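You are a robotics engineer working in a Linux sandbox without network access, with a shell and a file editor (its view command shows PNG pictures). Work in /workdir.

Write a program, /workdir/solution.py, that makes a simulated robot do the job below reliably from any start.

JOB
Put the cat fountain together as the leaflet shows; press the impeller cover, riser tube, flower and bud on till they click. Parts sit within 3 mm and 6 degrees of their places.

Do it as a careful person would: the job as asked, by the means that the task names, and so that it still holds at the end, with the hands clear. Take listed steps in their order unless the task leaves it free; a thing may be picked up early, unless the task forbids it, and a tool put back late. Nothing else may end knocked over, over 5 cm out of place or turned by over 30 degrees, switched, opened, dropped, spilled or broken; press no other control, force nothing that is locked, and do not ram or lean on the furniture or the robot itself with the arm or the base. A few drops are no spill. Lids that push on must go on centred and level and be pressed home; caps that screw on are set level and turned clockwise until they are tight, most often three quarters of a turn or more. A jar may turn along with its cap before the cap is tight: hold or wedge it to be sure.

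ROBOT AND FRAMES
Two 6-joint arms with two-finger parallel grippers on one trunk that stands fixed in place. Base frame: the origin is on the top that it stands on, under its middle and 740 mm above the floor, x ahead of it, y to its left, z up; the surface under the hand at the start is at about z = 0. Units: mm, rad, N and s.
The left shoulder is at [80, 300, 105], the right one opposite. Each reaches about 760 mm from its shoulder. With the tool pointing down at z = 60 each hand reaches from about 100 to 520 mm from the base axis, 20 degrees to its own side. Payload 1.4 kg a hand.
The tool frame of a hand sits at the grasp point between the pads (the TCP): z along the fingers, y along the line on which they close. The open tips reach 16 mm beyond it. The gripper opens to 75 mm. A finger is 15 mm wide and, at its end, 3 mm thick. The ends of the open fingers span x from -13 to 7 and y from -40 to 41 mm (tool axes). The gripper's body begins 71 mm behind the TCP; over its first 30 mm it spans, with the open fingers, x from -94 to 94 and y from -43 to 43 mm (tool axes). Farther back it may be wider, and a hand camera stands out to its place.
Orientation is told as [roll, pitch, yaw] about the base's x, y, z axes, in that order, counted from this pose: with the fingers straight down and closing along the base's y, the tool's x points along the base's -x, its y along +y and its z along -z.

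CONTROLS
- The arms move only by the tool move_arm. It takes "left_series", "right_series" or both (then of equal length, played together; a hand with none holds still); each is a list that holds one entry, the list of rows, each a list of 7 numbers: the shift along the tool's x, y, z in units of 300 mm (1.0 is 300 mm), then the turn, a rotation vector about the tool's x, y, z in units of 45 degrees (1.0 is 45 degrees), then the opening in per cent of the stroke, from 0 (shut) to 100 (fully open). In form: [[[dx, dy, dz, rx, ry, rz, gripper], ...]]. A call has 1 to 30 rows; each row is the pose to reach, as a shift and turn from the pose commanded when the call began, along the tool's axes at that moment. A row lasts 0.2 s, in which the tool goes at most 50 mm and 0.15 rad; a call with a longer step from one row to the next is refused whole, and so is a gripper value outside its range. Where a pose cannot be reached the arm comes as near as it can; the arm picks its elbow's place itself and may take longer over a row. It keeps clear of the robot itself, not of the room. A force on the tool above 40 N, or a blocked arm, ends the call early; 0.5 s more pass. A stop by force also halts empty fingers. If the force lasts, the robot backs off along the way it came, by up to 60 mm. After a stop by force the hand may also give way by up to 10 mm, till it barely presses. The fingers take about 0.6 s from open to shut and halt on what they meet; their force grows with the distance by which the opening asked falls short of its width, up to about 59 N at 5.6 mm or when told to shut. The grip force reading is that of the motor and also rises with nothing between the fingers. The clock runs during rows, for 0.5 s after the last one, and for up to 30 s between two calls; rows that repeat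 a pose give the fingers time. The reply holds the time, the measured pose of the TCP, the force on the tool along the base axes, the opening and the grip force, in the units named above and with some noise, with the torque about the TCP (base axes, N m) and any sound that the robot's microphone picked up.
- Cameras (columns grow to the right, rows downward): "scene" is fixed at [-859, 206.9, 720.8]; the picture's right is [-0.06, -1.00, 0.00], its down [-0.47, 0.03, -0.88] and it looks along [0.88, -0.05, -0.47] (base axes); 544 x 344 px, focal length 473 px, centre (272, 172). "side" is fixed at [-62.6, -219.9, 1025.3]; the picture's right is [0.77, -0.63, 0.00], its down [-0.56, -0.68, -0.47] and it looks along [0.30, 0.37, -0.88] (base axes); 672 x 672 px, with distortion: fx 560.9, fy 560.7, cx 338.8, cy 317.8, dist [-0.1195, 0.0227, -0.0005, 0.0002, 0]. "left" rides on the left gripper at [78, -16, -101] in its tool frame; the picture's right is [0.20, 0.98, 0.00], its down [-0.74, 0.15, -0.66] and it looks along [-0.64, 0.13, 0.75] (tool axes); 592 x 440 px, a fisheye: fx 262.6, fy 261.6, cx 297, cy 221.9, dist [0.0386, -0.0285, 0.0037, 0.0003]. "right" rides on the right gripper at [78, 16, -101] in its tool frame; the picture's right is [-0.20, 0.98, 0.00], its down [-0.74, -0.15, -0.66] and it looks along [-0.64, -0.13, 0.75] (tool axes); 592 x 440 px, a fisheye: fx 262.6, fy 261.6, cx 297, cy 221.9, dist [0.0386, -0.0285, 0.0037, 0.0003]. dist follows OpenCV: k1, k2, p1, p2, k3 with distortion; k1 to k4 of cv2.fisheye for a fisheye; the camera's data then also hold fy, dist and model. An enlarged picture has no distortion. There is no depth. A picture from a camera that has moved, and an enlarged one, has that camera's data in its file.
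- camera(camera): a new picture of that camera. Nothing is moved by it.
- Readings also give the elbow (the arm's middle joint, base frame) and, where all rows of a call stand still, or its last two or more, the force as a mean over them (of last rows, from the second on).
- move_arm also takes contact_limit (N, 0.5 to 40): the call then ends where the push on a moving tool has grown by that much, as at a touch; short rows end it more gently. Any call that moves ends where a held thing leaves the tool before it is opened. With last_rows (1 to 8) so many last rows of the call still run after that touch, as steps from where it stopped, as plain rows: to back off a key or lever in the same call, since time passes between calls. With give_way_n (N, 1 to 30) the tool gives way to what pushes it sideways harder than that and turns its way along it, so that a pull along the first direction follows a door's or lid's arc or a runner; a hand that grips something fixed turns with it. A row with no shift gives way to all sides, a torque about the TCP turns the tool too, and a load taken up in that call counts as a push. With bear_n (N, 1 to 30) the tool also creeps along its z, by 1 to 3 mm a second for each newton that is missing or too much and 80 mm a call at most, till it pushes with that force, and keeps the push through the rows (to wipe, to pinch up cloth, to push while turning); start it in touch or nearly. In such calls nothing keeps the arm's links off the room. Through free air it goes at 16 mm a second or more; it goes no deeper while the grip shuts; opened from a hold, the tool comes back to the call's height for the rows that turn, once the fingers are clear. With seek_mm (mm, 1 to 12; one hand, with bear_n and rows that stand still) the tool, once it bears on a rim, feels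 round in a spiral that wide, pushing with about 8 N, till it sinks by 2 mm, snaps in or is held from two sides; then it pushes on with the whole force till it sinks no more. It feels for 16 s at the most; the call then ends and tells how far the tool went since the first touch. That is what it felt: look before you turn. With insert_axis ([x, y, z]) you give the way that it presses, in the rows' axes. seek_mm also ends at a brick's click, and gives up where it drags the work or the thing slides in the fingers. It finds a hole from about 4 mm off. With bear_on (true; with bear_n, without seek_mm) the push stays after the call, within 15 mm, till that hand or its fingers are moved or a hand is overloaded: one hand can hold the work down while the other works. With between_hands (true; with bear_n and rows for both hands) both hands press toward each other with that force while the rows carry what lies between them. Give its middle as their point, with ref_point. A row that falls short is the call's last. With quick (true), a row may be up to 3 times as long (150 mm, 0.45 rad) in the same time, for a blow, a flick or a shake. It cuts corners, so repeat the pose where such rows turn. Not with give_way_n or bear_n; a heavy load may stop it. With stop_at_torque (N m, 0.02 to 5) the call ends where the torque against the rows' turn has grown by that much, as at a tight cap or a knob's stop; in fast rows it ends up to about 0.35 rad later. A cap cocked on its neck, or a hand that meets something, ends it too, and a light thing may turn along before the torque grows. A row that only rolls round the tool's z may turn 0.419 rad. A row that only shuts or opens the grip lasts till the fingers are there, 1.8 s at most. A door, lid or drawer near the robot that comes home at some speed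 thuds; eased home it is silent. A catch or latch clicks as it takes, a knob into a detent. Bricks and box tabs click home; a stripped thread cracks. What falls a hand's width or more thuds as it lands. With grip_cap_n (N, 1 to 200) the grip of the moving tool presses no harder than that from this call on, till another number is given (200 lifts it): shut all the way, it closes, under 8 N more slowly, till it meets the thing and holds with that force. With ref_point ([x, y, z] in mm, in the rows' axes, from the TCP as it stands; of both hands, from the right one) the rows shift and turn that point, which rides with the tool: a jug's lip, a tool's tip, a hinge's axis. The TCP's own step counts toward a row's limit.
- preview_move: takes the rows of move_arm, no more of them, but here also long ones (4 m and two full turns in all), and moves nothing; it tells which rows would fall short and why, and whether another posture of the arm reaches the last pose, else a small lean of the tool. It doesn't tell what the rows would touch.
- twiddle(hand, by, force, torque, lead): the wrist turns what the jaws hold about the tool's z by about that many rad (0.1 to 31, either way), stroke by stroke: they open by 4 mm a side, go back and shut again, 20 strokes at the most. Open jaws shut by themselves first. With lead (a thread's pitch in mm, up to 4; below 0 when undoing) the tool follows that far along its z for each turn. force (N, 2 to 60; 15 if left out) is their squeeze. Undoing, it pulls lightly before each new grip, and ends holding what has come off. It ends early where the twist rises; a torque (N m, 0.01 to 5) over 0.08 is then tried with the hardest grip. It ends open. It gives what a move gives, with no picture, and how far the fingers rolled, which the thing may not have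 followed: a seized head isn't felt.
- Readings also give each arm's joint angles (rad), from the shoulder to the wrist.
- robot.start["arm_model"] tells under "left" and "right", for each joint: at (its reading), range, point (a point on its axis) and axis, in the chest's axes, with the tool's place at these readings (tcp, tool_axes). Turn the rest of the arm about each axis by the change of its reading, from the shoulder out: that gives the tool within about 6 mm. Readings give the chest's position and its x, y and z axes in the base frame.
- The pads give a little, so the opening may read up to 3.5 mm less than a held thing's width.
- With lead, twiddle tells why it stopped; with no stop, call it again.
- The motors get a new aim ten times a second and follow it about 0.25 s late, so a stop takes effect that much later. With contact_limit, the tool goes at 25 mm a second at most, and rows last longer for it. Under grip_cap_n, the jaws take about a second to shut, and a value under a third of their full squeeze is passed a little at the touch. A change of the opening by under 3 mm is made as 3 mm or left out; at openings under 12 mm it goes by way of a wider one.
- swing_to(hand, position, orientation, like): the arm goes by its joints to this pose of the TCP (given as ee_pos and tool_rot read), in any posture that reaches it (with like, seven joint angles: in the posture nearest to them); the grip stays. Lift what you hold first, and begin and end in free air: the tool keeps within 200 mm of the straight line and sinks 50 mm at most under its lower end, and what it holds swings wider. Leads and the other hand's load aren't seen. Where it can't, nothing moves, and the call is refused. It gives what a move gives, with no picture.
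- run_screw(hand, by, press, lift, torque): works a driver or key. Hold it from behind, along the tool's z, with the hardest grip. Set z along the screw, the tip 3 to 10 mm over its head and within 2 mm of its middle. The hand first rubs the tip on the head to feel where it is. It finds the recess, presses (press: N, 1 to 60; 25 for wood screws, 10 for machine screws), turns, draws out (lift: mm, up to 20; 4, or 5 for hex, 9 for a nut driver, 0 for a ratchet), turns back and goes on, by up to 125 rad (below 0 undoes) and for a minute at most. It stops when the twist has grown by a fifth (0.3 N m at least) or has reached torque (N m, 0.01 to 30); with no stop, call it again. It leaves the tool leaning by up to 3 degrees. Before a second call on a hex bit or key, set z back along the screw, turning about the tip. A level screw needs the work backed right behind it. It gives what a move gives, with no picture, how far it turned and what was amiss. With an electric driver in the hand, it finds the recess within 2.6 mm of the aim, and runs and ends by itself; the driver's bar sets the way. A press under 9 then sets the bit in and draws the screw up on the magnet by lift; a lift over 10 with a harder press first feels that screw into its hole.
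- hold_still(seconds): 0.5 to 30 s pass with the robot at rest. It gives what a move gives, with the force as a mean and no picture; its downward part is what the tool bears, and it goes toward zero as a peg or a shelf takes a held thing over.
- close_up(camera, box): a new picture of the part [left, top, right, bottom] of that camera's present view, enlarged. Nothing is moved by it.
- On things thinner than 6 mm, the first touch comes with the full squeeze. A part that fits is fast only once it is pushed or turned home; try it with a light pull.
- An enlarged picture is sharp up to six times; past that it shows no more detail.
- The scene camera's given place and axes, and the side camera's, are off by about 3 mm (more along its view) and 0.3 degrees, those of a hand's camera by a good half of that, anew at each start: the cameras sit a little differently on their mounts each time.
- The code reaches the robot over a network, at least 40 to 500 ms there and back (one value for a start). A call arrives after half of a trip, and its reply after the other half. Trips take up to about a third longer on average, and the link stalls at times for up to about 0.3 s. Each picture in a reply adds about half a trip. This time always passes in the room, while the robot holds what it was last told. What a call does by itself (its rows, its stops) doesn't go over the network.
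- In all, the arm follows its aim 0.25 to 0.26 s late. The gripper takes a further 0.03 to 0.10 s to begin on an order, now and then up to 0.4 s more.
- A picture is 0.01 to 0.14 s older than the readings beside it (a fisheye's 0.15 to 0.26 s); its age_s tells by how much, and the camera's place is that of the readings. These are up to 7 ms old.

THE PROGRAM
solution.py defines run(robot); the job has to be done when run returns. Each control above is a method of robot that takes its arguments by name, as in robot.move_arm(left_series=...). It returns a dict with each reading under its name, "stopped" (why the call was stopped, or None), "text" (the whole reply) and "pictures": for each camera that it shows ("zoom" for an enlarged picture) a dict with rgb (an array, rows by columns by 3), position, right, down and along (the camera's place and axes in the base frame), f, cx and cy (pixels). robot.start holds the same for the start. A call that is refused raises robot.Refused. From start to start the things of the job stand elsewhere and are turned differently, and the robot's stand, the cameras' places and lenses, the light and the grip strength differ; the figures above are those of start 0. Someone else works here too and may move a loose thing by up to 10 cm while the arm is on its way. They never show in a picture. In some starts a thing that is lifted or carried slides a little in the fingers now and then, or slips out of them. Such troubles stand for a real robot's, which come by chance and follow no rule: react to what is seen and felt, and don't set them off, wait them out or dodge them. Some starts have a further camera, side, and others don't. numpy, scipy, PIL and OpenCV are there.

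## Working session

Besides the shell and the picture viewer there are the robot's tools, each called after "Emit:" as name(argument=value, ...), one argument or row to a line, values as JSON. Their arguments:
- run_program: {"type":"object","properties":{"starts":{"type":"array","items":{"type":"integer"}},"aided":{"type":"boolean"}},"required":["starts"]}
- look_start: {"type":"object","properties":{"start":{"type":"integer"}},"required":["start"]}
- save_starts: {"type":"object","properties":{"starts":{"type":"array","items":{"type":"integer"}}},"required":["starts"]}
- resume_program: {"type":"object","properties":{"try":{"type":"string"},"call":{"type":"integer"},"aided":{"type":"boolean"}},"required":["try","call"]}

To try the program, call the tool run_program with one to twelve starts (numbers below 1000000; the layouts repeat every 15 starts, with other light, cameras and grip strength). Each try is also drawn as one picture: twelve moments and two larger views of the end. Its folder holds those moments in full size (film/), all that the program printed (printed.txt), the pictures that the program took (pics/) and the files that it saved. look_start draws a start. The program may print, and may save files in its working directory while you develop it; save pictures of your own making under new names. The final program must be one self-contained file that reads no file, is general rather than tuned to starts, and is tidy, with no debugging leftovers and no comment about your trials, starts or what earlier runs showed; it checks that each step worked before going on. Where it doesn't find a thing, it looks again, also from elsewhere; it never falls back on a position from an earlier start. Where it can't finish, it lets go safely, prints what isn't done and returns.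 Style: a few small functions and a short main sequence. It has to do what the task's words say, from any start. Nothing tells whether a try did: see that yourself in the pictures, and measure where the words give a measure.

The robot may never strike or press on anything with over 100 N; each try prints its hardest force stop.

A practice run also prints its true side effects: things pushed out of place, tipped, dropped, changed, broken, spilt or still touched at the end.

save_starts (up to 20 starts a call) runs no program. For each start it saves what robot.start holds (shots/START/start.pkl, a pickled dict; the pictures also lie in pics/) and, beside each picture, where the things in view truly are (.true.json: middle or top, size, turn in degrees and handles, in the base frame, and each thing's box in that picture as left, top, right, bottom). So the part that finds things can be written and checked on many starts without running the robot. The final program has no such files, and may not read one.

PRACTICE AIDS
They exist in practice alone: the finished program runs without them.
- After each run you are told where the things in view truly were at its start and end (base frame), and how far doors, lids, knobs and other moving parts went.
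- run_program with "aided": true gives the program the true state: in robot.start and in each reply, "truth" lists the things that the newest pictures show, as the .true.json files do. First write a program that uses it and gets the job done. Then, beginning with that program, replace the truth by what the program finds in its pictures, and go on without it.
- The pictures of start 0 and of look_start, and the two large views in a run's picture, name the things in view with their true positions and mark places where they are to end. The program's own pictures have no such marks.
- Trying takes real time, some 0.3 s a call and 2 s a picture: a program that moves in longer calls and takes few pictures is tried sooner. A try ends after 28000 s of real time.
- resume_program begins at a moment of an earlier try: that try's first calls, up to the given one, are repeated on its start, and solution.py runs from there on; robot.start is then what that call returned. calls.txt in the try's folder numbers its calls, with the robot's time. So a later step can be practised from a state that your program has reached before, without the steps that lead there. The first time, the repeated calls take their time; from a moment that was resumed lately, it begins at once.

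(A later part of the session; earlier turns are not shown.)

View /workdir/runs/002_start0/pics/001_zoom.png

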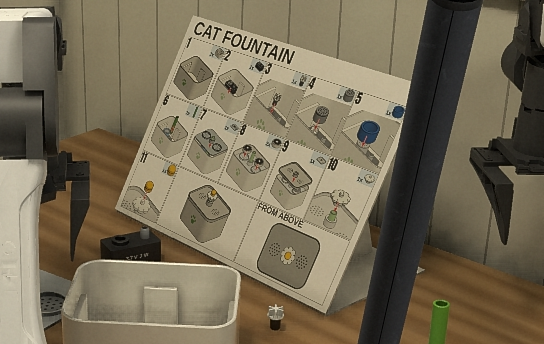

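View /workdir/runs/002_start0/film.png

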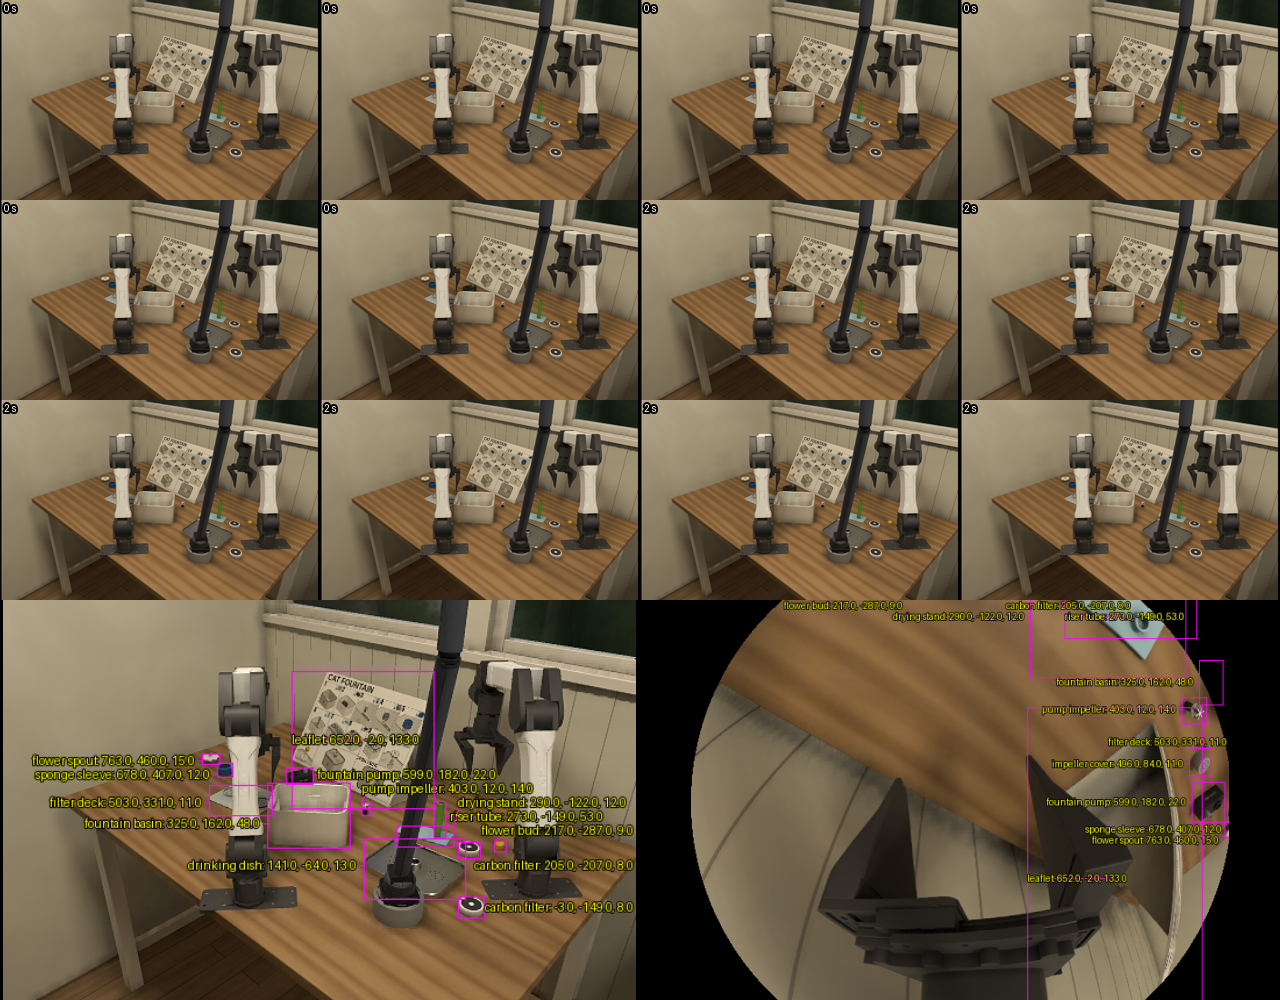

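```bash
cd /workdir; cat > t.py <<'E'
import pickle, json, glob
for s in range(15):
    d=pickle.load(open(f'shots/{s}/start.pkl','rb'))
    T={}
    for f in glob.glob(f'shots/{s}/pics/*.true.json'):
        for t in json.load(open(f))['things']:
            T[(t['name'],tuple(t['centre']))]=t
    print('START',s,list(d['pictures']), d['left_ee_pos'], d['right_ee_pos'], d['chest position'])
    for k in sorted(T):
        t=T[k]; print('   ',t['name'],t['centre'],t['size'],t['yaw'],t['tilt'],t['foot_top_z'])
E
python3 t.py
```

```text
START 0 ['scene', 'right', 'left', 'side'] [396.7, 293.8, 117.6] [397.8, -293.3, 124.7] [-0.0, -0.2, 105.0]
    carbon filter [-3.0, -149.0, 8.0] [49.0, 49.0, 16.0] 156.0 0 [0.0, 16.0]
    carbon filter [205.0, -207.0, 8.0] [49.0, 49.0, 16.0] 1.0 0 [0.0, 16.0]
    drinking dish [141.0, -64.0, 13.0] [194.0, 154.0, 25.0] -135.0 0 [0.0, 25.0]
    drying stand [290.0, -122.0, 12.0] [130.0, 60.0, 24.0] -123.0 0 [0.0, 24.0]
    filter deck [503.0, 331.0, 11.0] [179.0, 139.0, 22.0] -130.0 0 [0.0, 22.0]
    flower bud [217.0, -287.0, 9.0] [23.0, 23.0, 18.0] -126.0 0 [0.0, 18.0]
    flower spout [763.0, 460.0, 15.0] [52.0, 52.0, 29.0] -174.0 0 [0.0, 29.0]
    fountain basin [325.0, 162.0, 48.0] [190.0, 150.0, 96.0] 81.0 0 [0.0, 96.0]
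    fountain pump [599.0, 182.0, 22.0] [74.0, 42.0, 44.0] -67.0 0 [0.0, 44.0]
    impeller cover [496.0, 84.0, 11.0] [32.0, 32.0, 21.0] -98.0 0 [0.0, 21.0]
    leaflet [652.0, -2.0, 133.0] [420.0, 193.0, 265.0] -143.0 0 [0.0, 265.0]
    pump impeller [403.0, 12.0, 14.0] [20.0, 20.0, 28.0] 173.0 0 [0.0, 28.0]
    riser tube [273.0, -149.0, 53.0] [18.0, 18.0, 94.0] -123.0 0 [6.0, 100.0]
    sponge sleeve [678.0, 407.0, 12.0] [47.0, 47.0, 24.0] -2.0 0 [0.0, 24.0]
START 1 ['scene', 'right', 'left', 'side'] [397.4, 293.5, 117.9] [396.9, -294.5, 125.0] [-0.1, 0.1, 104.9]
    carbon filter [169.0, -203.0, 8.0] [49.0, 49.0, 16.0] 122.0 0 [0.0, 16.0]
    carbon filter [323.0, -210.0, 8.0] [49.0, 49.0, 16.0] 81.0 0 [0.0, 16.0]
    drinking dish [194.0, 95.0, 13.0] [194.0, 154.0, 25.0] -146.0 0 [0.0, 25.0]
    drying stand [370.0, 58.0, 12.0] [130.0, 60.0, 24.0] -137.0 0 [0.0, 24.0]
    filter deck [582.0, 535.0, 11.0] [179.0, 139.0, 22.0] -145.0 0 [0.0, 22.0]
    flower bud [46.0, -127.0, 9.0] [23.0, 23.0, 18.0] -147.0 0 [0.0, 18.0]
    flower spout [667.0, 331.0, 15.0] [52.0, 52.0, 29.0] 114.0 0 [0.0, 29.0]
    fountain basin [314.0, 285.0, 48.0] [190.0, 150.0, 96.0] 146.0 0 [0.0, 96.0]
    fountain pump [552.0, 226.0, 22.0] [74.0, 42.0, 44.0] 173.0 0 [0.0, 44.0]
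    impeller cover [672.0, 436.0, 11.0] [32.0, 32.0, 21.0] 4.0 0 [0.0, 21.0]
    leaflet [616.0, 40.0, 133.0] [420.0, 193.0, 265.0] -132.0 0 [0.0, 265.0]
    pump impeller [87.0, -39.0, 14.0] [20.0, 20.0, 28.0] -170.0 0 [0.0, 28.0]
    riser tube [347.0, 36.0, 53.0] [18.0, 18.0, 94.0] -137.0 0 [6.0, 100.0]
    sponge sleeve [565.0, 337.0, 12.0] [47.0, 47.0, 24.0] -45.0 0 [0.0, 24.0]
START 2 ['scene', 'right', 'left', 'side'] [397.5, 293.3, 117.6] [397.7, -295.0, 124.6] [0.1, -0.2, 105.2]
    carbon filter [295.0, -135.0, 8.0] [49.0, 49.0, 16.0] 170.0 0 [0.0, 16.0]
    carbon filter [330.0, -239.0, 8.0] [49.0, 49.0, 16.0] 143.0 0 [0.0, 16.0]
    drinking dish [208.0, 28.0, 13.0] [194.0, 154.0, 25.0] -68.0 0 [0.0, 25.0]
    drying stand [477.0, 40.0, 12.0] [130.0, 60.0, 24.0] -58.0 0 [0.0, 24.0]
    filter deck [246.0, 467.0, 11.0] [179.0, 139.0, 22.0] -180.0 0 [0.0, 22.0]
    flower bud [500.0, -91.0, 9.0] [23.0, 23.0, 18.0] 78.0 0 [0.0, 18.0]
    flower spout [412.0, 748.0, 15.0] [52.0, 52.0, 29.0] 9.0 0 [0.0, 29.0]
    fountain basin [306.0, 280.0, 48.0] [190.0, 150.0, 96.0] 172.0 0 [0.0, 96.0]
    fountain pump [395.0, 437.0, 22.0] [74.0, 42.0, 44.0] -47.0 0 [0.0, 44.0]
    impeller cover [316.0, 573.0, 11.0] [32.0, 32.0, 21.0] -91.0 0 [0.0, 21.0]
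    leaflet [601.0, 358.0, 133.0] [420.0, 193.0, 265.0] -87.0 0 [0.0, 265.0]
    pump impeller [578.0, -160.0, 14.0] [20.0, 20.0, 28.0] 124.0 0 [0.0, 28.0]
    riser tube [494.0, 13.0, 53.0] [18.0, 18.0, 94.0] -58.0 0 [6.0, 100.0]
    sponge sleeve [200.0, 621.0, 12.0] [47.0, 47.0, 24.0] -177.0 0 [0.0, 24.0]
START 3 ['scene', 'right', 'left', 'side'] [397.0, 293.2, 111.9] [397.8, -293.9, 123.8] [-0.1, 0.0, 104.9]
    carbon filter [509.0, -184.0, 8.0] [49.0, 49.0, 16.0] -79.0 0 [0.0, 16.0]
    carbon filter [527.0, -46.0, 8.0] [49.0, 49.0, 16.0] -74.0 0 [0.0, 16.0]
    drinking dish [256.0, -113.0, 13.0] [194.0, 154.0, 25.0] -100.0 0 [0.0, 25.0]
    drying stand [414.0, -75.0, 12.0] [130.0, 60.0, 24.0] -96.0 0 [0.0, 24.0]
    filter deck [300.0, 386.0, 11.0] [179.0, 139.0, 22.0] -86.0 0 [0.0, 22.0]
    flower bud [498.0, -328.0, 9.0] [23.0, 23.0, 18.0] -49.0 0 [0.0, 18.0]
    flower spout [173.0, 593.0, 15.0] [52.0, 52.0, 29.0] 30.0 0 [0.0, 29.0]
    fountain basin [231.0, 143.0, 48.0] [190.0, 150.0, 96.0] -1.0 0 [0.0, 96.0]
    fountain pump [429.0, 106.0, 22.0] [74.0, 42.0, 44.0] 95.0 0 [0.0, 44.0]
    impeller cover [176.0, 279.0, 11.0] [32.0, 32.0, 21.0] 29.0 0 [0.0, 21.0]
    leaflet [609.0, 269.0, 133.0] [420.0, 193.0, 265.0] -92.0 0 [0.0, 265.0]
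    pump impeller [422.0, 211.0, 14.0] [20.0, 20.0, 28.0] 131.0 0 [0.0, 28.0]
    riser tube [411.0, -107.0, 53.0] [18.0, 18.0, 94.0] -96.0 0 [6.0, 100.0]
    sponge sleeve [343.0, 558.0, 12.0] [47.0, 47.0, 24.0] -5.0 0 [0.0, 24.0]
START 4 ['scene', 'right', 'left', 'side'] [397.8, 293.4, 118.1] [397.9, -294.4, 124.8] [0.1, 0.1, 104.9]
    carbon filter [484.0, -167.0, 8.0] [49.0, 49.0, 16.0] -48.0 0 [0.0, 16.0]
    carbon filter [509.0, -58.0, 8.0] [49.0, 49.0, 16.0] -160.0 0 [0.0, 16.0]
    drinking dish [292.0, -6.0, 13.0] [194.0, 154.0, 25.0] -88.0 0 [0.0, 25.0]
    drying stand [465.0, 102.0, 12.0] [130.0, 60.0, 24.0] -95.0 0 [0.0, 24.0]
    filter deck [203.0, 564.0, 11.0] [179.0, 139.0, 22.0] 6.0 0 [0.0, 22.0]
    flower bud [268.0, -247.0, 9.0] [23.0, 23.0, 18.0] -172.0 0 [0.0, 18.0]
    flower spout [407.0, 646.0, 15.0] [52.0, 52.0, 29.0] -112.0 0 [0.0, 29.0]
    fountain basin [315.0, 275.0, 48.0] [190.0, 150.0, 96.0] -29.0 0 [0.0, 96.0]
    fountain pump [485.0, 234.0, 22.0] [74.0, 42.0, 44.0] -90.0 0 [0.0, 44.0]
    impeller cover [406.0, 541.0, 11.0] [32.0, 32.0, 21.0] -145.0 0 [0.0, 21.0]
    leaflet [687.0, 346.0, 133.0] [420.0, 193.0, 265.0] -96.0 0 [0.0, 265.0]
    pump impeller [217.0, -167.0, 14.0] [20.0, 20.0, 28.0] 62.0 0 [0.0, 28.0]
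    riser tube [462.0, 70.0, 53.0] [18.0, 18.0, 94.0] -95.0 0 [6.0, 100.0]
    sponge sleeve [505.0, 670.0, 12.0] [47.0, 47.0, 24.0] 23.0 0 [0.0, 24.0]
START 5 ['scene', 'right', 'left', 'side'] [397.6, 293.2, 129.0] [397.7, -294.0, 129.0] [0.0, 0.1, 105.0]
    carbon filter [360.0, -275.0, 8.0] [49.0, 49.0, 16.0] -1.0 0 [0.0, 16.0]
    carbon filter [408.0, -161.0, 8.0] [49.0, 49.0, 16.0] -43.0 0 [0.0, 16.0]
    drinking dish [164.0, -12.0, 13.0] [194.0, 154.0, 25.0] -10.0 0 [0.0, 25.0]
    drying stand [408.0, 34.0, 12.0] [130.0, 60.0, 24.0] -75.0 0 [0.0, 24.0]
    filter deck [308.0, 443.0, 11.0] [179.0, 139.0, 22.0] -97.0 0 [0.0, 22.0]
    flower bud [334.0, -159.0, 9.0] [23.0, 23.0, 18.0] 126.0 0 [0.0, 18.0]
    flower spout [298.0, 592.0, 15.0] [52.0, 52.0, 29.0] -20.0 0 [0.0, 29.0]
    fountain basin [214.0, 209.0, 48.0] [190.0, 150.0, 96.0] -98.0 0 [0.0, 96.0]
    fountain pump [460.0, 369.0, 22.0] [74.0, 42.0, 44.0] 25.0 0 [0.0, 44.0]
    impeller cover [413.0, 297.0, 11.0] [32.0, 32.0, 21.0] -152.0 0 [0.0, 21.0]
    leaflet [628.0, 274.0, 133.0] [420.0, 193.0, 265.0] -93.0 0 [0.0, 265.0]
    pump impeller [382.0, 245.0, 14.0] [20.0, 20.0, 28.0] 31.0 0 [0.0, 28.0]
    riser tube [416.0, 3.0, 53.0] [18.0, 18.0, 94.0] -75.0 0 [6.0, 100.0]
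    sponge sleeve [403.0, 685.0, 12.0] [47.0, 47.0, 24.0] 78.0 0 [0.0, 24.0]
START 6 ['scene', 'right', 'left', 'side'] [397.5, 293.5, 116.3] [398.5, -294.3, 123.8] [-0.0, -0.0, 105.1]
    carbon filter [278.0, -413.0, 8.0] [49.0, 49.0, 16.0] 22.0 0 [0.0, 16.0]
    carbon filter [517.0, -301.0, 8.0] [49.0, 49.0, 16.0] -13.0 0 [0.0, 16.0]
    drinking dish [319.0, -167.0, 13.0] [194.0, 154.0, 25.0] -86.0 0 [0.0, 25.0]
    drying stand [483.0, -143.0, 12.0] [130.0, 60.0, 24.0] -90.0 0 [0.0, 24.0]
    filter deck [280.0, 313.0, 11.0] [179.0, 139.0, 22.0] 9.0 0 [0.0, 22.0]
    flower bud [246.0, -307.0, 9.0] [23.0, 23.0, 18.0] 97.0 0 [0.0, 18.0]
    flower spout [333.0, 524.0, 15.0] [52.0, 52.0, 29.0] -92.0 0 [0.0, 29.0]
    fountain basin [298.0, 79.0, 48.0] [190.0, 150.0, 96.0] -118.0 0 [0.0, 96.0]
    fountain pump [479.0, 201.0, 22.0] [74.0, 42.0, 44.0] 126.0 0 [0.0, 44.0]
    impeller cover [464.0, 297.0, 11.0] [32.0, 32.0, 21.0] -162.0 0 [0.0, 21.0]
    leaflet [675.0, 41.0, 133.0] [420.0, 193.0, 265.0] -100.0 0 [0.0, 265.0]
    pump impeller [476.0, 35.0, 14.0] [20.0, 20.0, 28.0] -68.0 0 [0.0, 28.0]
    riser tube [483.0, -175.0, 53.0] [18.0, 18.0, 94.0] -90.0 0 [6.0, 100.0]
    sponge sleeve [436.0, 378.0, 12.0] [47.0, 47.0, 24.0] 93.0 0 [0.0, 24.0]
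START 7 ['scene', 'right', 'left', 'side'] [398.3, 294.4, 116.7] [163.6, -537.1, 125.2] [0.1, -0.1, 105.1]
    carbon filter [525.0, -334.0, 8.0] [49.0, 49.0, 16.0] 152.0 0 [0.0, 16.0]
    carbon filter [585.0, -669.0, 8.0] [49.0, 49.0, 16.0] -15.0 0 [0.0, 16.0]
    drinking dish [212.0, -467.0, 13.0] [194.0, 154.0, 25.0] 77.0 0 [0.0, 25.0]
    drying stand [437.0, -460.0, 12.0] [130.0, 60.0, 24.0] -52.0 0 [0.0, 24.0]
    filter deck [189.0, 30.0, 11.0] [179.0, 139.0, 22.0] 153.0 0 [0.0, 22.0]
    flower bud [422.0, -641.0, 9.0] [23.0, 23.0, 18.0] -5.0 0 [0.0, 18.0]
    flower spout [588.0, 147.0, 15.0] [52.0, 52.0, 29.0] 129.0 0 [0.0, 29.0]
    fountain basin [328.0, -218.0, 48.0] [190.0, 150.0, 96.0] 26.0 0 [0.0, 96.0]
    fountain pump [510.0, -12.0, 22.0] [74.0, 42.0, 44.0] -155.0 0 [0.0, 44.0]
    impeller cover [372.0, 43.0, 11.0] [32.0, 32.0, 21.0] -140.0 0 [0.0, 21.0]
    pump impeller [500.0, -221.0, 14.0] [20.0, 20.0, 28.0] 151.0 0 [0.0, 28.0]
    riser tube [456.0, -486.0, 53.0] [18.0, 18.0, 94.0] -52.0 0 [6.0, 100.0]
    sponge sleeve [319.0, 238.0, 12.0] [47.0, 47.0, 24.0] 58.0 0 [0.0, 24.0]
START 8 ['scene', 'right', 'left', 'side'] [397.6, 293.6, 117.0] [397.3, -293.6, 124.2] [-0.0, -0.1, 105.2]
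    carbon filter [19.0, -167.0, 8.0] [49.0, 49.0, 16.0] -153.0 0 [0.0, 16.0]
    carbon filter [190.0, -246.0, 8.0] [49.0, 49.0, 16.0] 149.0 0 [0.0, 16.0]
    drinking dish [167.0, 64.0, 13.0] [194.0, 154.0, 25.0] -140.0 0 [0.0, 25.0]
    drying stand [302.0, -58.0, 12.0] [130.0, 60.0, 24.0] -132.0 0 [0.0, 24.0]
    filter deck [475.0, 426.0, 11.0] [179.0, 139.0, 22.0] -13.0 0 [0.0, 22.0]
    flower bud [538.0, 22.0, 9.0] [23.0, 23.0, 18.0] 156.0 0 [0.0, 18.0]
    flower spout [617.0, 502.0, 15.0] [52.0, 52.0, 29.0] 131.0 0 [0.0, 29.0]
    fountain basin [385.0, 182.0, 48.0] [190.0, 150.0, 96.0] -139.0 0 [0.0, 96.0]
    fountain pump [612.0, 215.0, 22.0] [74.0, 42.0, 44.0] -29.0 0 [0.0, 44.0]
    impeller cover [488.0, 71.0, 11.0] [32.0, 32.0, 21.0] 22.0 0 [0.0, 21.0]
    leaflet [745.0, 29.0, 133.0] [420.0, 193.0, 265.0] -136.0 0 [0.0, 265.0]
    pump impeller [597.0, 145.0, 14.0] [20.0, 20.0, 28.0] -48.0 0 [0.0, 28.0]
    riser tube [280.0, -81.0, 53.0] [18.0, 18.0, 94.0] -132.0 0 [6.0, 100.0]
    sponge sleeve [757.0, 545.0, 12.0] [47.0, 47.0, 24.0] -78.0 0 [0.0, 24.0]
START 9 ['scene', 'right', 'left', 'side'] [396.5, 293.8, 119.6] [305.4, -294.2, 126.3] [-0.0, -0.0, 105.0]
    carbon filter [14.0, -165.0, 8.0] [49.0, 49.0, 16.0] -19.0 0 [0.0, 16.0]
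    carbon filter [195.0, -276.0, 8.0] [49.0, 49.0, 16.0] 64.0 0 [0.0, 16.0]
    drinking dish [154.0, -46.0, 13.0] [194.0, 154.0, 25.0] -130.0 0 [0.0, 25.0]
    drying stand [270.0, -117.0, 12.0] [130.0, 60.0, 24.0] -127.0 0 [0.0, 24.0]
    filter deck [352.0, 360.0, 11.0] [179.0, 139.0, 22.0] -6.0 0 [0.0, 22.0]
    flower bud [133.0, -343.0, 9.0] [23.0, 23.0, 18.0] -118.0 0 [0.0, 18.0]
    flower spout [729.0, 285.0, 15.0] [52.0, 52.0, 29.0] -34.0 0 [0.0, 29.0]
    fountain basin [333.0, 74.0, 48.0] [190.0, 150.0, 96.0] -39.0 0 [0.0, 96.0]
    fountain pump [233.0, 213.0, 22.0] [74.0, 42.0, 44.0] 61.0 0 [0.0, 44.0]
    impeller cover [460.0, 118.0, 11.0] [32.0, 32.0, 21.0] -38.0 0 [0.0, 21.0]
    leaflet [572.0, -107.0, 133.0] [420.0, 193.0, 265.0] -133.0 0 [0.0, 265.0]
    pump impeller [399.0, -83.0, 14.0] [20.0, 20.0, 28.0] 61.0 0 [0.0, 28.0]
    riser tube [251.0, -143.0, 53.0] [18.0, 18.0, 94.0] -127.0 0 [6.0, 100.0]
    sponge sleeve [597.0, 260.0, 12.0] [47.0, 47.0, 24.0] -38.0 0 [0.0, 24.0]
START 10 ['scene', 'right', 'left', 'side'] [397.8, 294.2, 120.4] [397.4, -294.6, 124.9] [-0.1, -0.1, 104.9]
    carbon filter [137.0, -77.0, 8.0] [49.0, 49.0, 16.0] 152.0 0 [0.0, 16.0]
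    carbon filter [199.0, -146.0, 8.0] [49.0, 49.0, 16.0] -84.0 0 [0.0, 16.0]
    drinking dish [216.0, 29.0, 13.0] [194.0, 154.0, 25.0] -49.0 0 [0.0, 25.0]
    drying stand [337.0, -64.0, 12.0] [130.0, 60.0, 24.0] -136.0 0 [0.0, 24.0]
    filter deck [454.0, 403.0, 11.0] [179.0, 139.0, 22.0] -64.0 0 [0.0, 22.0]
    flower bud [48.0, -75.0, 9.0] [23.0, 23.0, 18.0] -84.0 0 [0.0, 18.0]
    flower spout [818.0, 459.0, 15.0] [52.0, 52.0, 29.0] 116.0 0 [0.0, 29.0]
    fountain basin [394.0, 152.0, 48.0] [190.0, 150.0, 96.0] 36.0 0 [0.0, 96.0]
    fountain pump [587.0, 516.0, 22.0] [74.0, 42.0, 44.0] 19.0 0 [0.0, 44.0]
    impeller cover [596.0, 272.0, 11.0] [32.0, 32.0, 21.0] 107.0 0 [0.0, 21.0]
    leaflet [747.0, 53.0, 133.0] [420.0, 193.0, 265.0] -135.0 0 [0.0, 265.0]
    pump impeller [476.0, -51.0, 14.0] [20.0, 20.0, 28.0] -90.0 0 [0.0, 28.0]
    riser tube [314.0, -87.0, 53.0] [18.0, 18.0, 94.0] -136.0 0 [6.0, 100.0]
    sponge sleeve [719.0, 282.0, 12.0] [47.0, 47.0, 24.0] 148.0 0 [0.0, 24.0]
START 11 ['scene', 'right', 'left', 'side'] [396.9, 294.3, 117.0] [397.4, -294.2, 124.2] [0.2, -0.0, 105.1]
    carbon filter [487.0, 57.0, 8.0] [49.0, 49.0, 16.0] 153.0 0 [0.0, 16.0]
    carbon filter [523.0, -128.0, 8.0] [49.0, 49.0, 16.0] -50.0 0 [0.0, 16.0]
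    drinking dish [259.0, -157.0, 13.0] [194.0, 154.0, 25.0] -108.0 0 [0.0, 25.0]
    drying stand [424.0, -101.0, 12.0] [130.0, 60.0, 24.0] -91.0 0 [0.0, 24.0]
    filter deck [244.0, 308.0, 11.0] [179.0, 139.0, 22.0] 28.0 0 [0.0, 22.0]
    flower bud [472.0, -334.0, 9.0] [23.0, 23.0, 18.0] -21.0 0 [0.0, 18.0]
    flower spout [459.0, 490.0, 15.0] [52.0, 52.0, 29.0] -113.0 0 [0.0, 29.0]
    fountain basin [272.0, 82.0, 48.0] [190.0, 150.0, 96.0] 179.0 0 [0.0, 96.0]
    fountain pump [428.0, 240.0, 22.0] [74.0, 42.0, 44.0] -107.0 0 [0.0, 44.0]
    impeller cover [460.0, 367.0, 11.0] [32.0, 32.0, 21.0] 124.0 0 [0.0, 21.0]
    leaflet [631.0, 330.0, 133.0] [420.0, 193.0, 265.0] -97.0 0 [0.0, 265.0]
    pump impeller [487.0, -265.0, 14.0] [20.0, 20.0, 28.0] -75.0 0 [0.0, 28.0]
    riser tube [423.0, -133.0, 53.0] [18.0, 18.0, 94.0] -91.0 0 [6.0, 100.0]
    sponge sleeve [192.0, 523.0, 12.0] [47.0, 47.0, 24.0] 99.0 0 [0.0, 24.0]
START 12 ['scene', 'right', 'left', 'side'] [397.2, 294.4, 116.3] [398.0, -294.6, 124.3] [-0.1, 0.1, 104.9]
    carbon filter [422.0, -440.0, 8.0] [49.0, 49.0, 16.0] 4.0 0 [0.0, 16.0]
    carbon filter [505.0, -228.0, 8.0] [49.0, 49.0, 16.0] 75.0 0 [0.0, 16.0]
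    drinking dish [245.0, -156.0, 13.0] [194.0, 154.0, 25.0] -101.0 0 [0.0, 25.0]
    drying stand [395.0, -147.0, 12.0] [130.0, 60.0, 24.0] -109.0 0 [0.0, 24.0]
    filter deck [228.0, 346.0, 11.0] [179.0, 139.0, 22.0] -82.0 0 [0.0, 22.0]
    flower bud [138.0, -364.0, 9.0] [23.0, 23.0, 18.0] -7.0 0 [0.0, 18.0]
    flower spout [432.0, 318.0, 15.0] [52.0, 52.0, 29.0] -74.0 0 [0.0, 29.0]
    fountain basin [245.0, 77.0, 48.0] [190.0, 150.0, 96.0] -82.0 0 [0.0, 96.0]
    fountain pump [402.0, 139.0, 22.0] [74.0, 42.0, 44.0] -170.0 0 [0.0, 44.0]
    impeller cover [458.0, 522.0, 11.0] [32.0, 32.0, 21.0] 170.0 0 [0.0, 21.0]
    leaflet [600.0, 40.0, 133.0] [420.0, 193.0, 265.0] -99.0 0 [0.0, 265.0]
    pump impeller [410.0, -300.0, 14.0] [20.0, 20.0, 28.0] -119.0 0 [0.0, 28.0]
    riser tube [384.0, -177.0, 53.0] [18.0, 18.0, 94.0] -109.0 0 [6.0, 100.0]
    sponge sleeve [500.0, 409.0, 12.0] [47.0, 47.0, 24.0] -25.0 0 [0.0, 24.0]
START 13 ['scene', 'right', 'left', 'side'] [397.0, 293.7, 130.5] [396.4, -293.8, 125.2] [0.1, 0.1, 104.9]
    carbon filter [600.0, -70.0, 8.0] [49.0, 49.0, 16.0] -162.0 0 [0.0, 16.0]
    carbon filter [648.0, 14.0, 8.0] [49.0, 49.0, 16.0] -148.0 0 [0.0, 16.0]
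    drinking dish [182.0, -1.0, 13.0] [194.0, 154.0, 25.0] -85.0 0 [0.0, 25.0]
    drying stand [374.0, 80.0, 12.0] [130.0, 60.0, 24.0] -98.0 0 [0.0, 24.0]
    filter deck [189.0, 493.0, 11.0] [179.0, 139.0, 22.0] 129.0 0 [0.0, 22.0]
    flower bud [425.0, -92.0, 9.0] [23.0, 23.0, 18.0] -74.0 0 [0.0, 18.0]
    flower spout [287.0, 698.0, 15.0] [52.0, 52.0, 29.0] 23.0 0 [0.0, 29.0]
    fountain basin [218.0, 212.0, 48.0] [190.0, 150.0, 96.0] 179.0 0 [0.0, 96.0]
    fountain pump [375.0, 491.0, 22.0] [74.0, 42.0, 44.0] 77.0 0 [0.0, 44.0]
    impeller cover [419.0, 681.0, 11.0] [32.0, 32.0, 21.0] -148.0 0 [0.0, 21.0]
    leaflet [608.0, 352.0, 133.0] [420.0, 193.0, 265.0] -85.0 0 [0.0, 265.0]
    pump impeller [389.0, 328.0, 14.0] [20.0, 20.0, 28.0] 160.0 0 [0.0, 28.0]
    riser tube [369.0, 48.0, 53.0] [18.0, 18.0, 94.0] -98.0 0 [6.0, 100.0]
    sponge sleeve [391.0, 609.0, 12.0] [47.0, 47.0, 24.0] 39.0 0 [0.0, 24.0]
START 14 ['scene', 'right', 'left', 'side'] [397.1, 293.5, 120.9] [397.4, -293.6, 124.5] [-0.1, -0.0, 105.0]
    carbon filter [155.0, -137.0, 8.0] [49.0, 49.0, 16.0] -175.0 0 [0.0, 16.0]
    carbon filter [397.0, -247.0, 8.0] [49.0, 49.0, 16.0] -1.0 0 [0.0, 16.0]
    drinking dish [244.0, 56.0, 13.0] [194.0, 154.0, 25.0] -120.0 0 [0.0, 25.0]
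    drying stand [355.0, -51.0, 12.0] [130.0, 60.0, 24.0] -123.0 0 [0.0, 24.0]
    filter deck [477.0, 519.0, 11.0] [179.0, 139.0, 22.0] -171.0 0 [0.0, 22.0]
    flower bud [108.0, 122.0, 9.0] [23.0, 23.0, 18.0] -136.0 0 [0.0, 18.0]
    flower spout [749.0, 479.0, 15.0] [52.0, 52.0, 29.0] 50.0 0 [0.0, 29.0]
    fountain basin [423.0, 232.0, 48.0] [190.0, 150.0, 96.0] 47.0 0 [0.0, 96.0]
    fountain pump [608.0, 254.0, 22.0] [74.0, 42.0, 44.0] 52.0 0 [0.0, 44.0]
    impeller cover [497.0, 95.0, 11.0] [32.0, 32.0, 21.0] 87.0 0 [0.0, 21.0]
    leaflet [689.0, 3.0, 133.0] [420.0, 193.0, 265.0] -132.0 0 [0.0, 265.0]
    pump impeller [419.0, -102.0, 14.0] [20.0, 20.0, 28.0] 82.0 0 [0.0, 28.0]
    riser tube [337.0, -78.0, 53.0] [18.0, 18.0, 94.0] -123.0 0 [6.0, 100.0]
    sponge sleeve [727.0, 289.0, 12.0] [47.0, 47.0, 24.0] -167.0 0 [0.0, 24.0]
```

```bash
cd /workdir; cat > m.py <<'E'
import cv2, numpy as np, sys
def montage(files,out,cols,scale=1.0):
    ims=[cv2.imread(f) if isinstance(f,str) else f for f in files]
    ims=[cv2.resize(i,None,fx=scale,fy=scale,interpolation=cv2.INTER_AREA if scale<1 else cv2.INTER_CUBIC) for i in ims]
    h=max(i.shape[0] for i in ims); w=max(i.shape[1] for i in ims)
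    rows=(len(ims)+cols-1)//cols
    M=np.zeros((rows*h,cols*w,3),np.uint8)
    for k,i in enumerate(ims):
        M[k//cols*h:k//cols*h+i.shape[0],k%cols*w:k%cols*w+i.shape[1]]=i
    cv2.imwrite(out,M)
if __name__=='__main__':
    montage(sys.argv[4:],sys.argv[1],int(sys.argv[2]),float(sys.argv[3]))
E
mkdir -p v; ls shots/0/pics; python3 m.py v/sides.png 4 0.65 $(for i in 0 1 2 3 4 5 6 7; do echo shots/$i/pics/000_side.png; done);  python3 m.py v/sides2.png 4 0.65 $(for i in 8 9 10 11 12 13 14; do echo shots/$i/pics/000_side.png; done); python3 m.py v/scenes.png 3 1 $(for i in $(seq 0 14); do echo shots/$i/pics/000_scene.png; done)
```

```text
000_left.json
000_left.png
000_left.true.json
000_right.json
000_right.png
000_right.true.json
000_scene.json
000_scene.png
000_scene.true.json
000_side.json
000_side.png
000_side.true.json
```

View /workdir/v/sides.png

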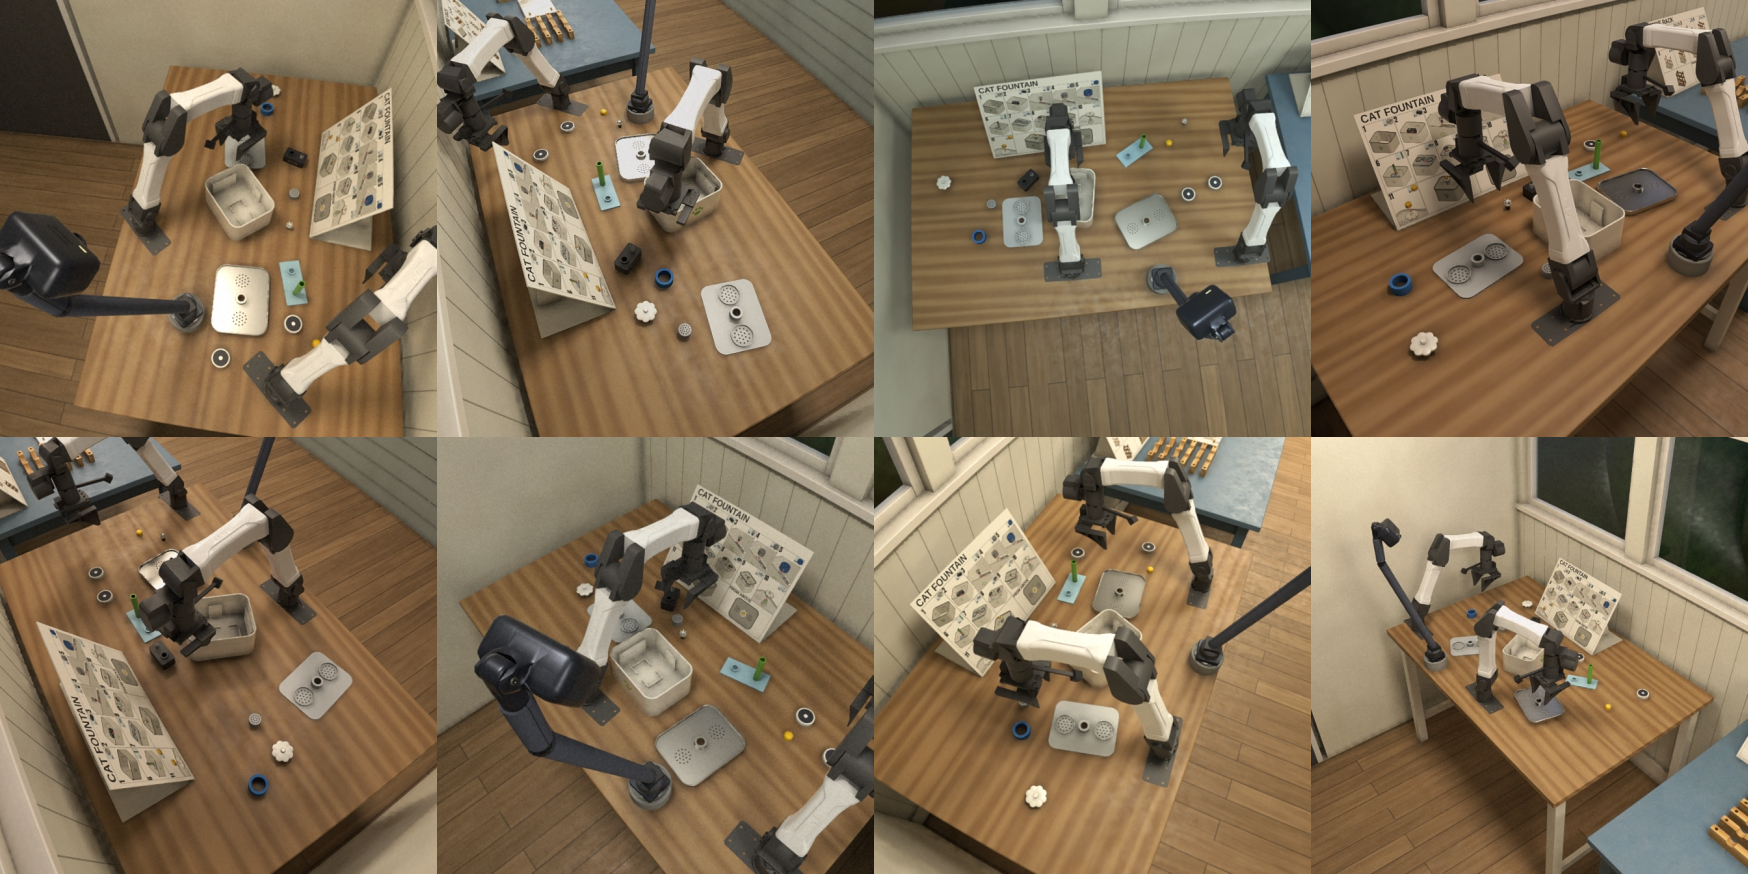

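View /workdir/v/scenes.png

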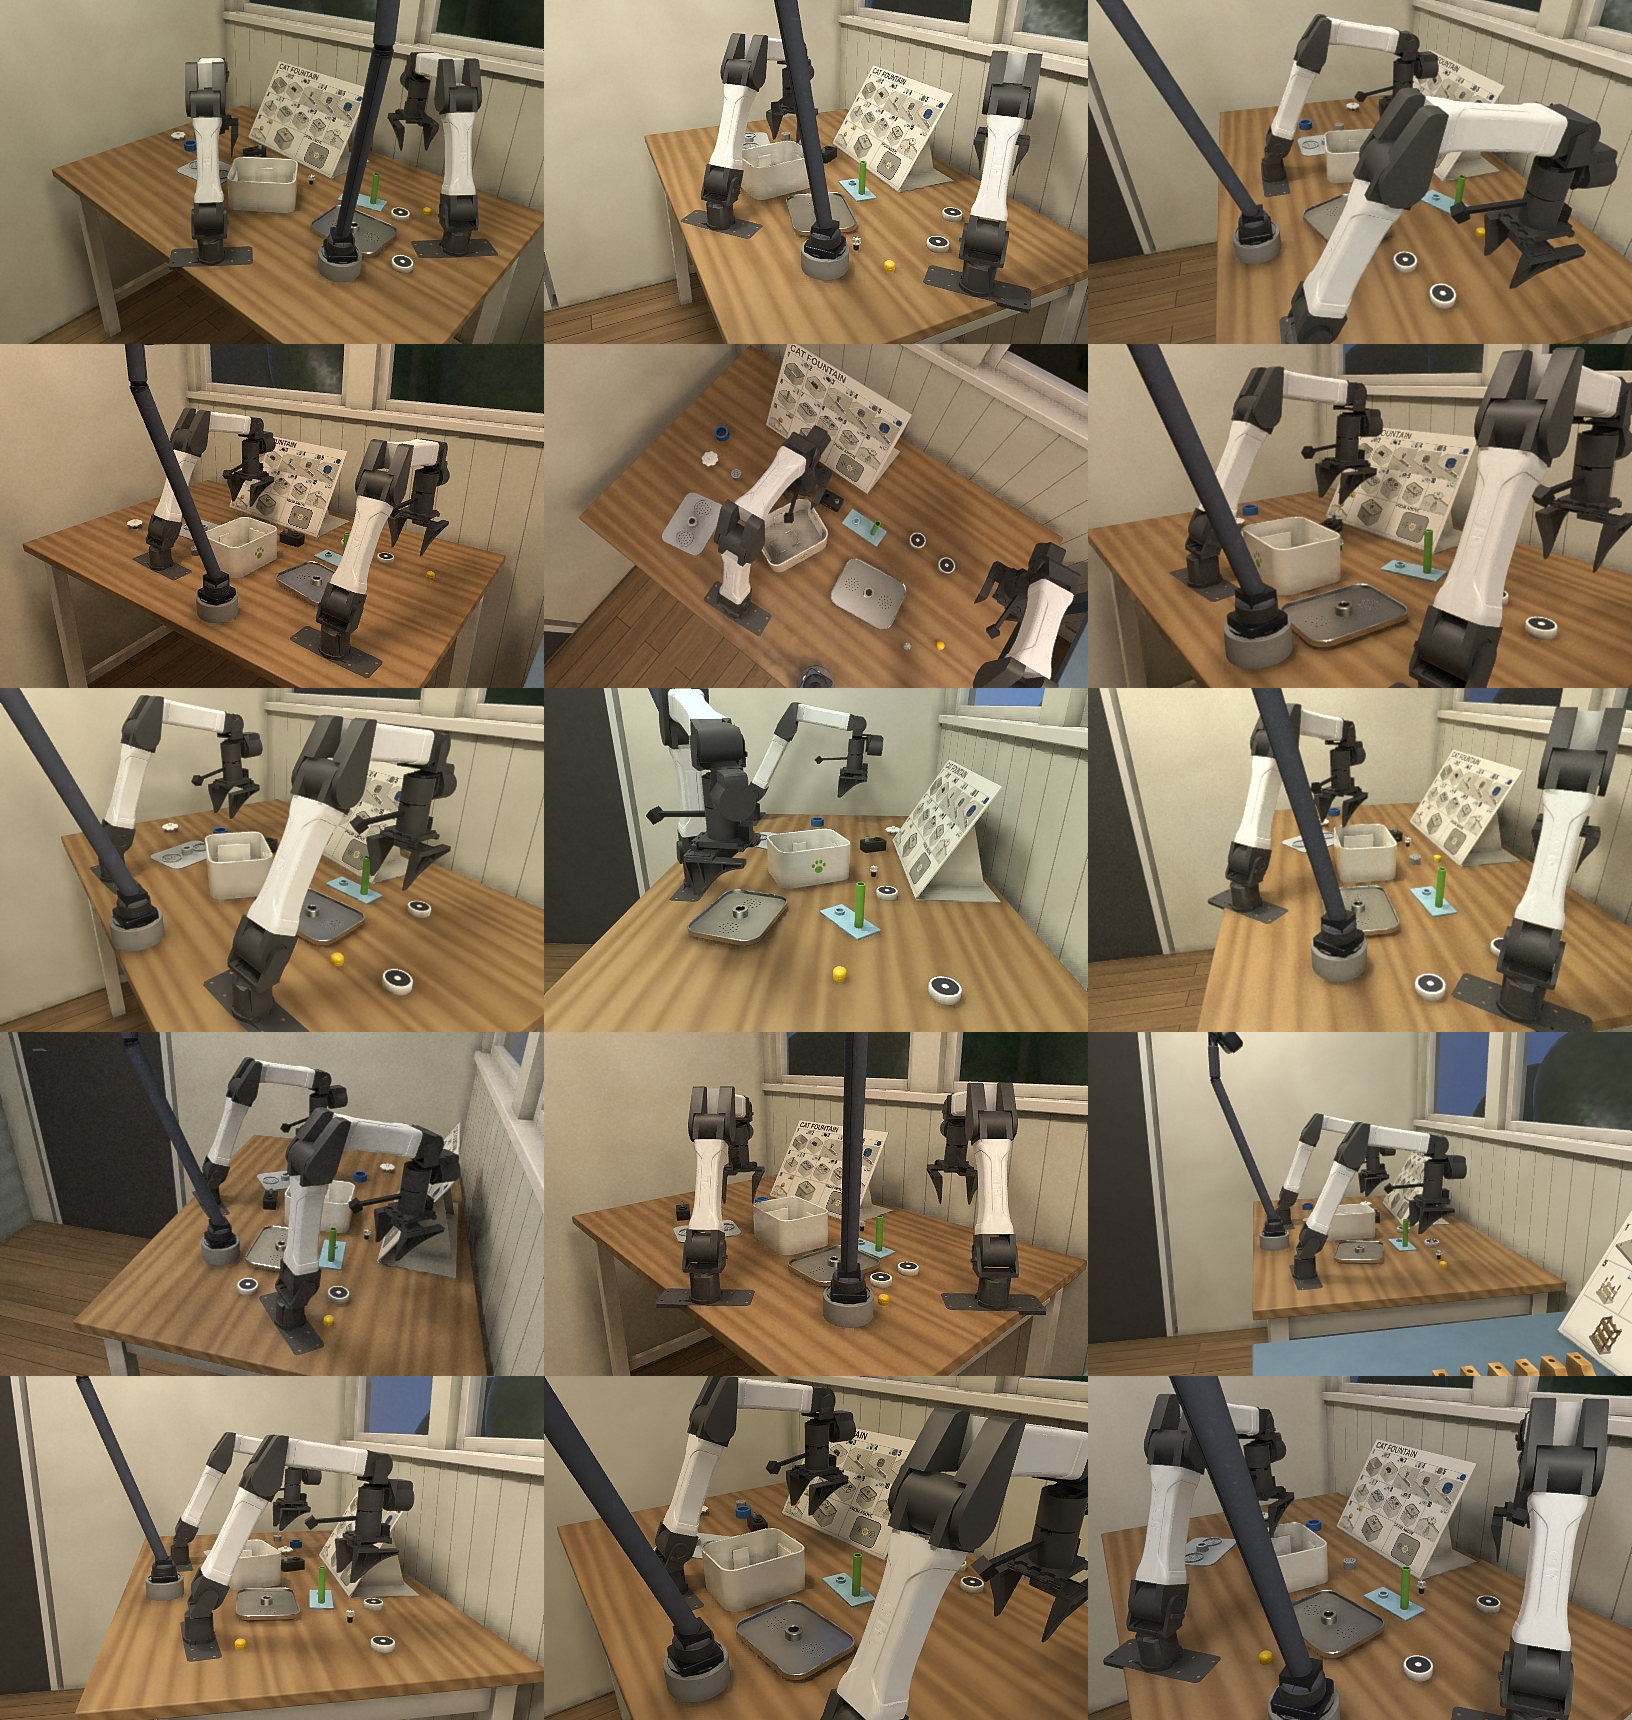

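```bash
cd /workdir; cat > solution.py <<'E'
import numpy as np, cv2, pickle
def proj(p,X):
    d=np.array(X,float)-p['position']; c=np.array([d@p['right'],d@p['down'],d@p['along']])
    x=c[:2]/c[2]
    if p.get('model')=='radial':
        r2=x@x;k=p['dist']; x=x*(1+k[0]*r2+k[1]*r2*r2)
    return x*p['f']+[p['cx'],p['cy']]
def run(robot):
    s=robot.start
    p=s['pictures']['scene']
    for (x,y) in [(325,85),(365,95),(320,110),(360,120),(315,135),(350,150)]:
        robot.close_up(camera='scene',box=[x-32,y-20,x+32,y+20])
    p=s['pictures']['side']
    for t in s['truth']:
        if t['name']=='leaflet':continue
        u,v=proj(p,t['centre']); h=max(40,t['size'][0]*0.4)
        try: robot.close_up(camera='side',box=[int(u-h),int(v-h),int(u+h),int(v+h)])
        except Exception as e: print(e)
E
```

```text
(no output)
```

Emit:
run_program(
  starts=[1],
  aided=true,
)

```text
start 1: the program ran to its end; ended at 2 s after 19 calls; force stops 0; side effects: none; picture: runs/003_start1/film.png
truly, at the start (base frame, mm): fountain basin middle [314.0, 285.0, 48.0], turned 146.0 degrees; fountain pump middle [552.0, 226.0, 22.0], turned 173.0 degrees; pump impeller middle [87.0, -39.0, 14.0], turned -170.0 degrees; sponge sleeve middle [565.0, 337.0, 12.0], turned -45.0 degrees; filter deck middle [582.0, 535.0, 11.0], turned -145.0 degrees; carbon filter middle [323.0, -210.0, 8.0], turned 81.0 degrees; carbon filter middle [169.0, -203.0, 8.0], turned 122.0 degrees; drinking dish middle [194.0, 95.0, 13.0], turned -146.0 degrees; impeller cover middle [672.0, 436.0, 11.0], turned 4.0 degrees; riser tube middle [347.0, 36.0, 53.0], turned -137.0 degrees; flower spout middle [667.0, 331.0, 15.0], turned 114.0 degrees; flower bud middle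 [46.0, -127.0, 9.0], turned -147.0 degrees; drying stand middle [370.0, 58.0, 12.0], turned -137.0 degrees; leaflet middle [616.0, 40.0, 133.0], turned -132.0 degrees
truly, at the end (base frame, mm): fountain basin middle [314.0, 285.0, 48.0], turned 146.0 degrees; fountain pump middle [552.0, 226.0, 22.0], turned 173.0 degrees; pump impeller middle [87.0, -39.0, 14.0], turned -170.0 degrees; sponge sleeve middle [565.0, 337.0, 12.0], turned -45.0 degrees; filter deck middle [582.0, 535.0, 11.0], turned -145.0 degrees; carbon filter middle [323.0, -210.0, 8.0], turned 81.0 degrees; carbon filter middle [169.0, -203.0, 8.0], turned 122.0 degrees; drinking dish middle [194.0, 95.0, 13.0], turned -146.0 degrees; impeller cover middle [672.0, 436.0, 11.0], turned 4.0 degrees; riser tube middle [347.0, 36.0, 53.0], turned -137.0 degrees; flower spout middle [667.0, 331.0, 15.0], turned 114.0 degrees; flower bud middle [46.0, -127.0, 9.0], turned -147.0 degrees; drying stand middle [370.0, 58.0, 12.0], turned -137.0 degrees; leaflet middle [616.0, 40.0, 133.0], turned -132.0 degrees
```

```bash
cd /workdir; P=runs/003_start1/pics; python3 m.py v/a.png 2 1.3 $P/00[1-6]_zoom.png;  python3 m.py v/b.png 4 0.65 $P/00[7-9]_zoom.png $P/01?_zoom.png
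```

```text
(no output)
```

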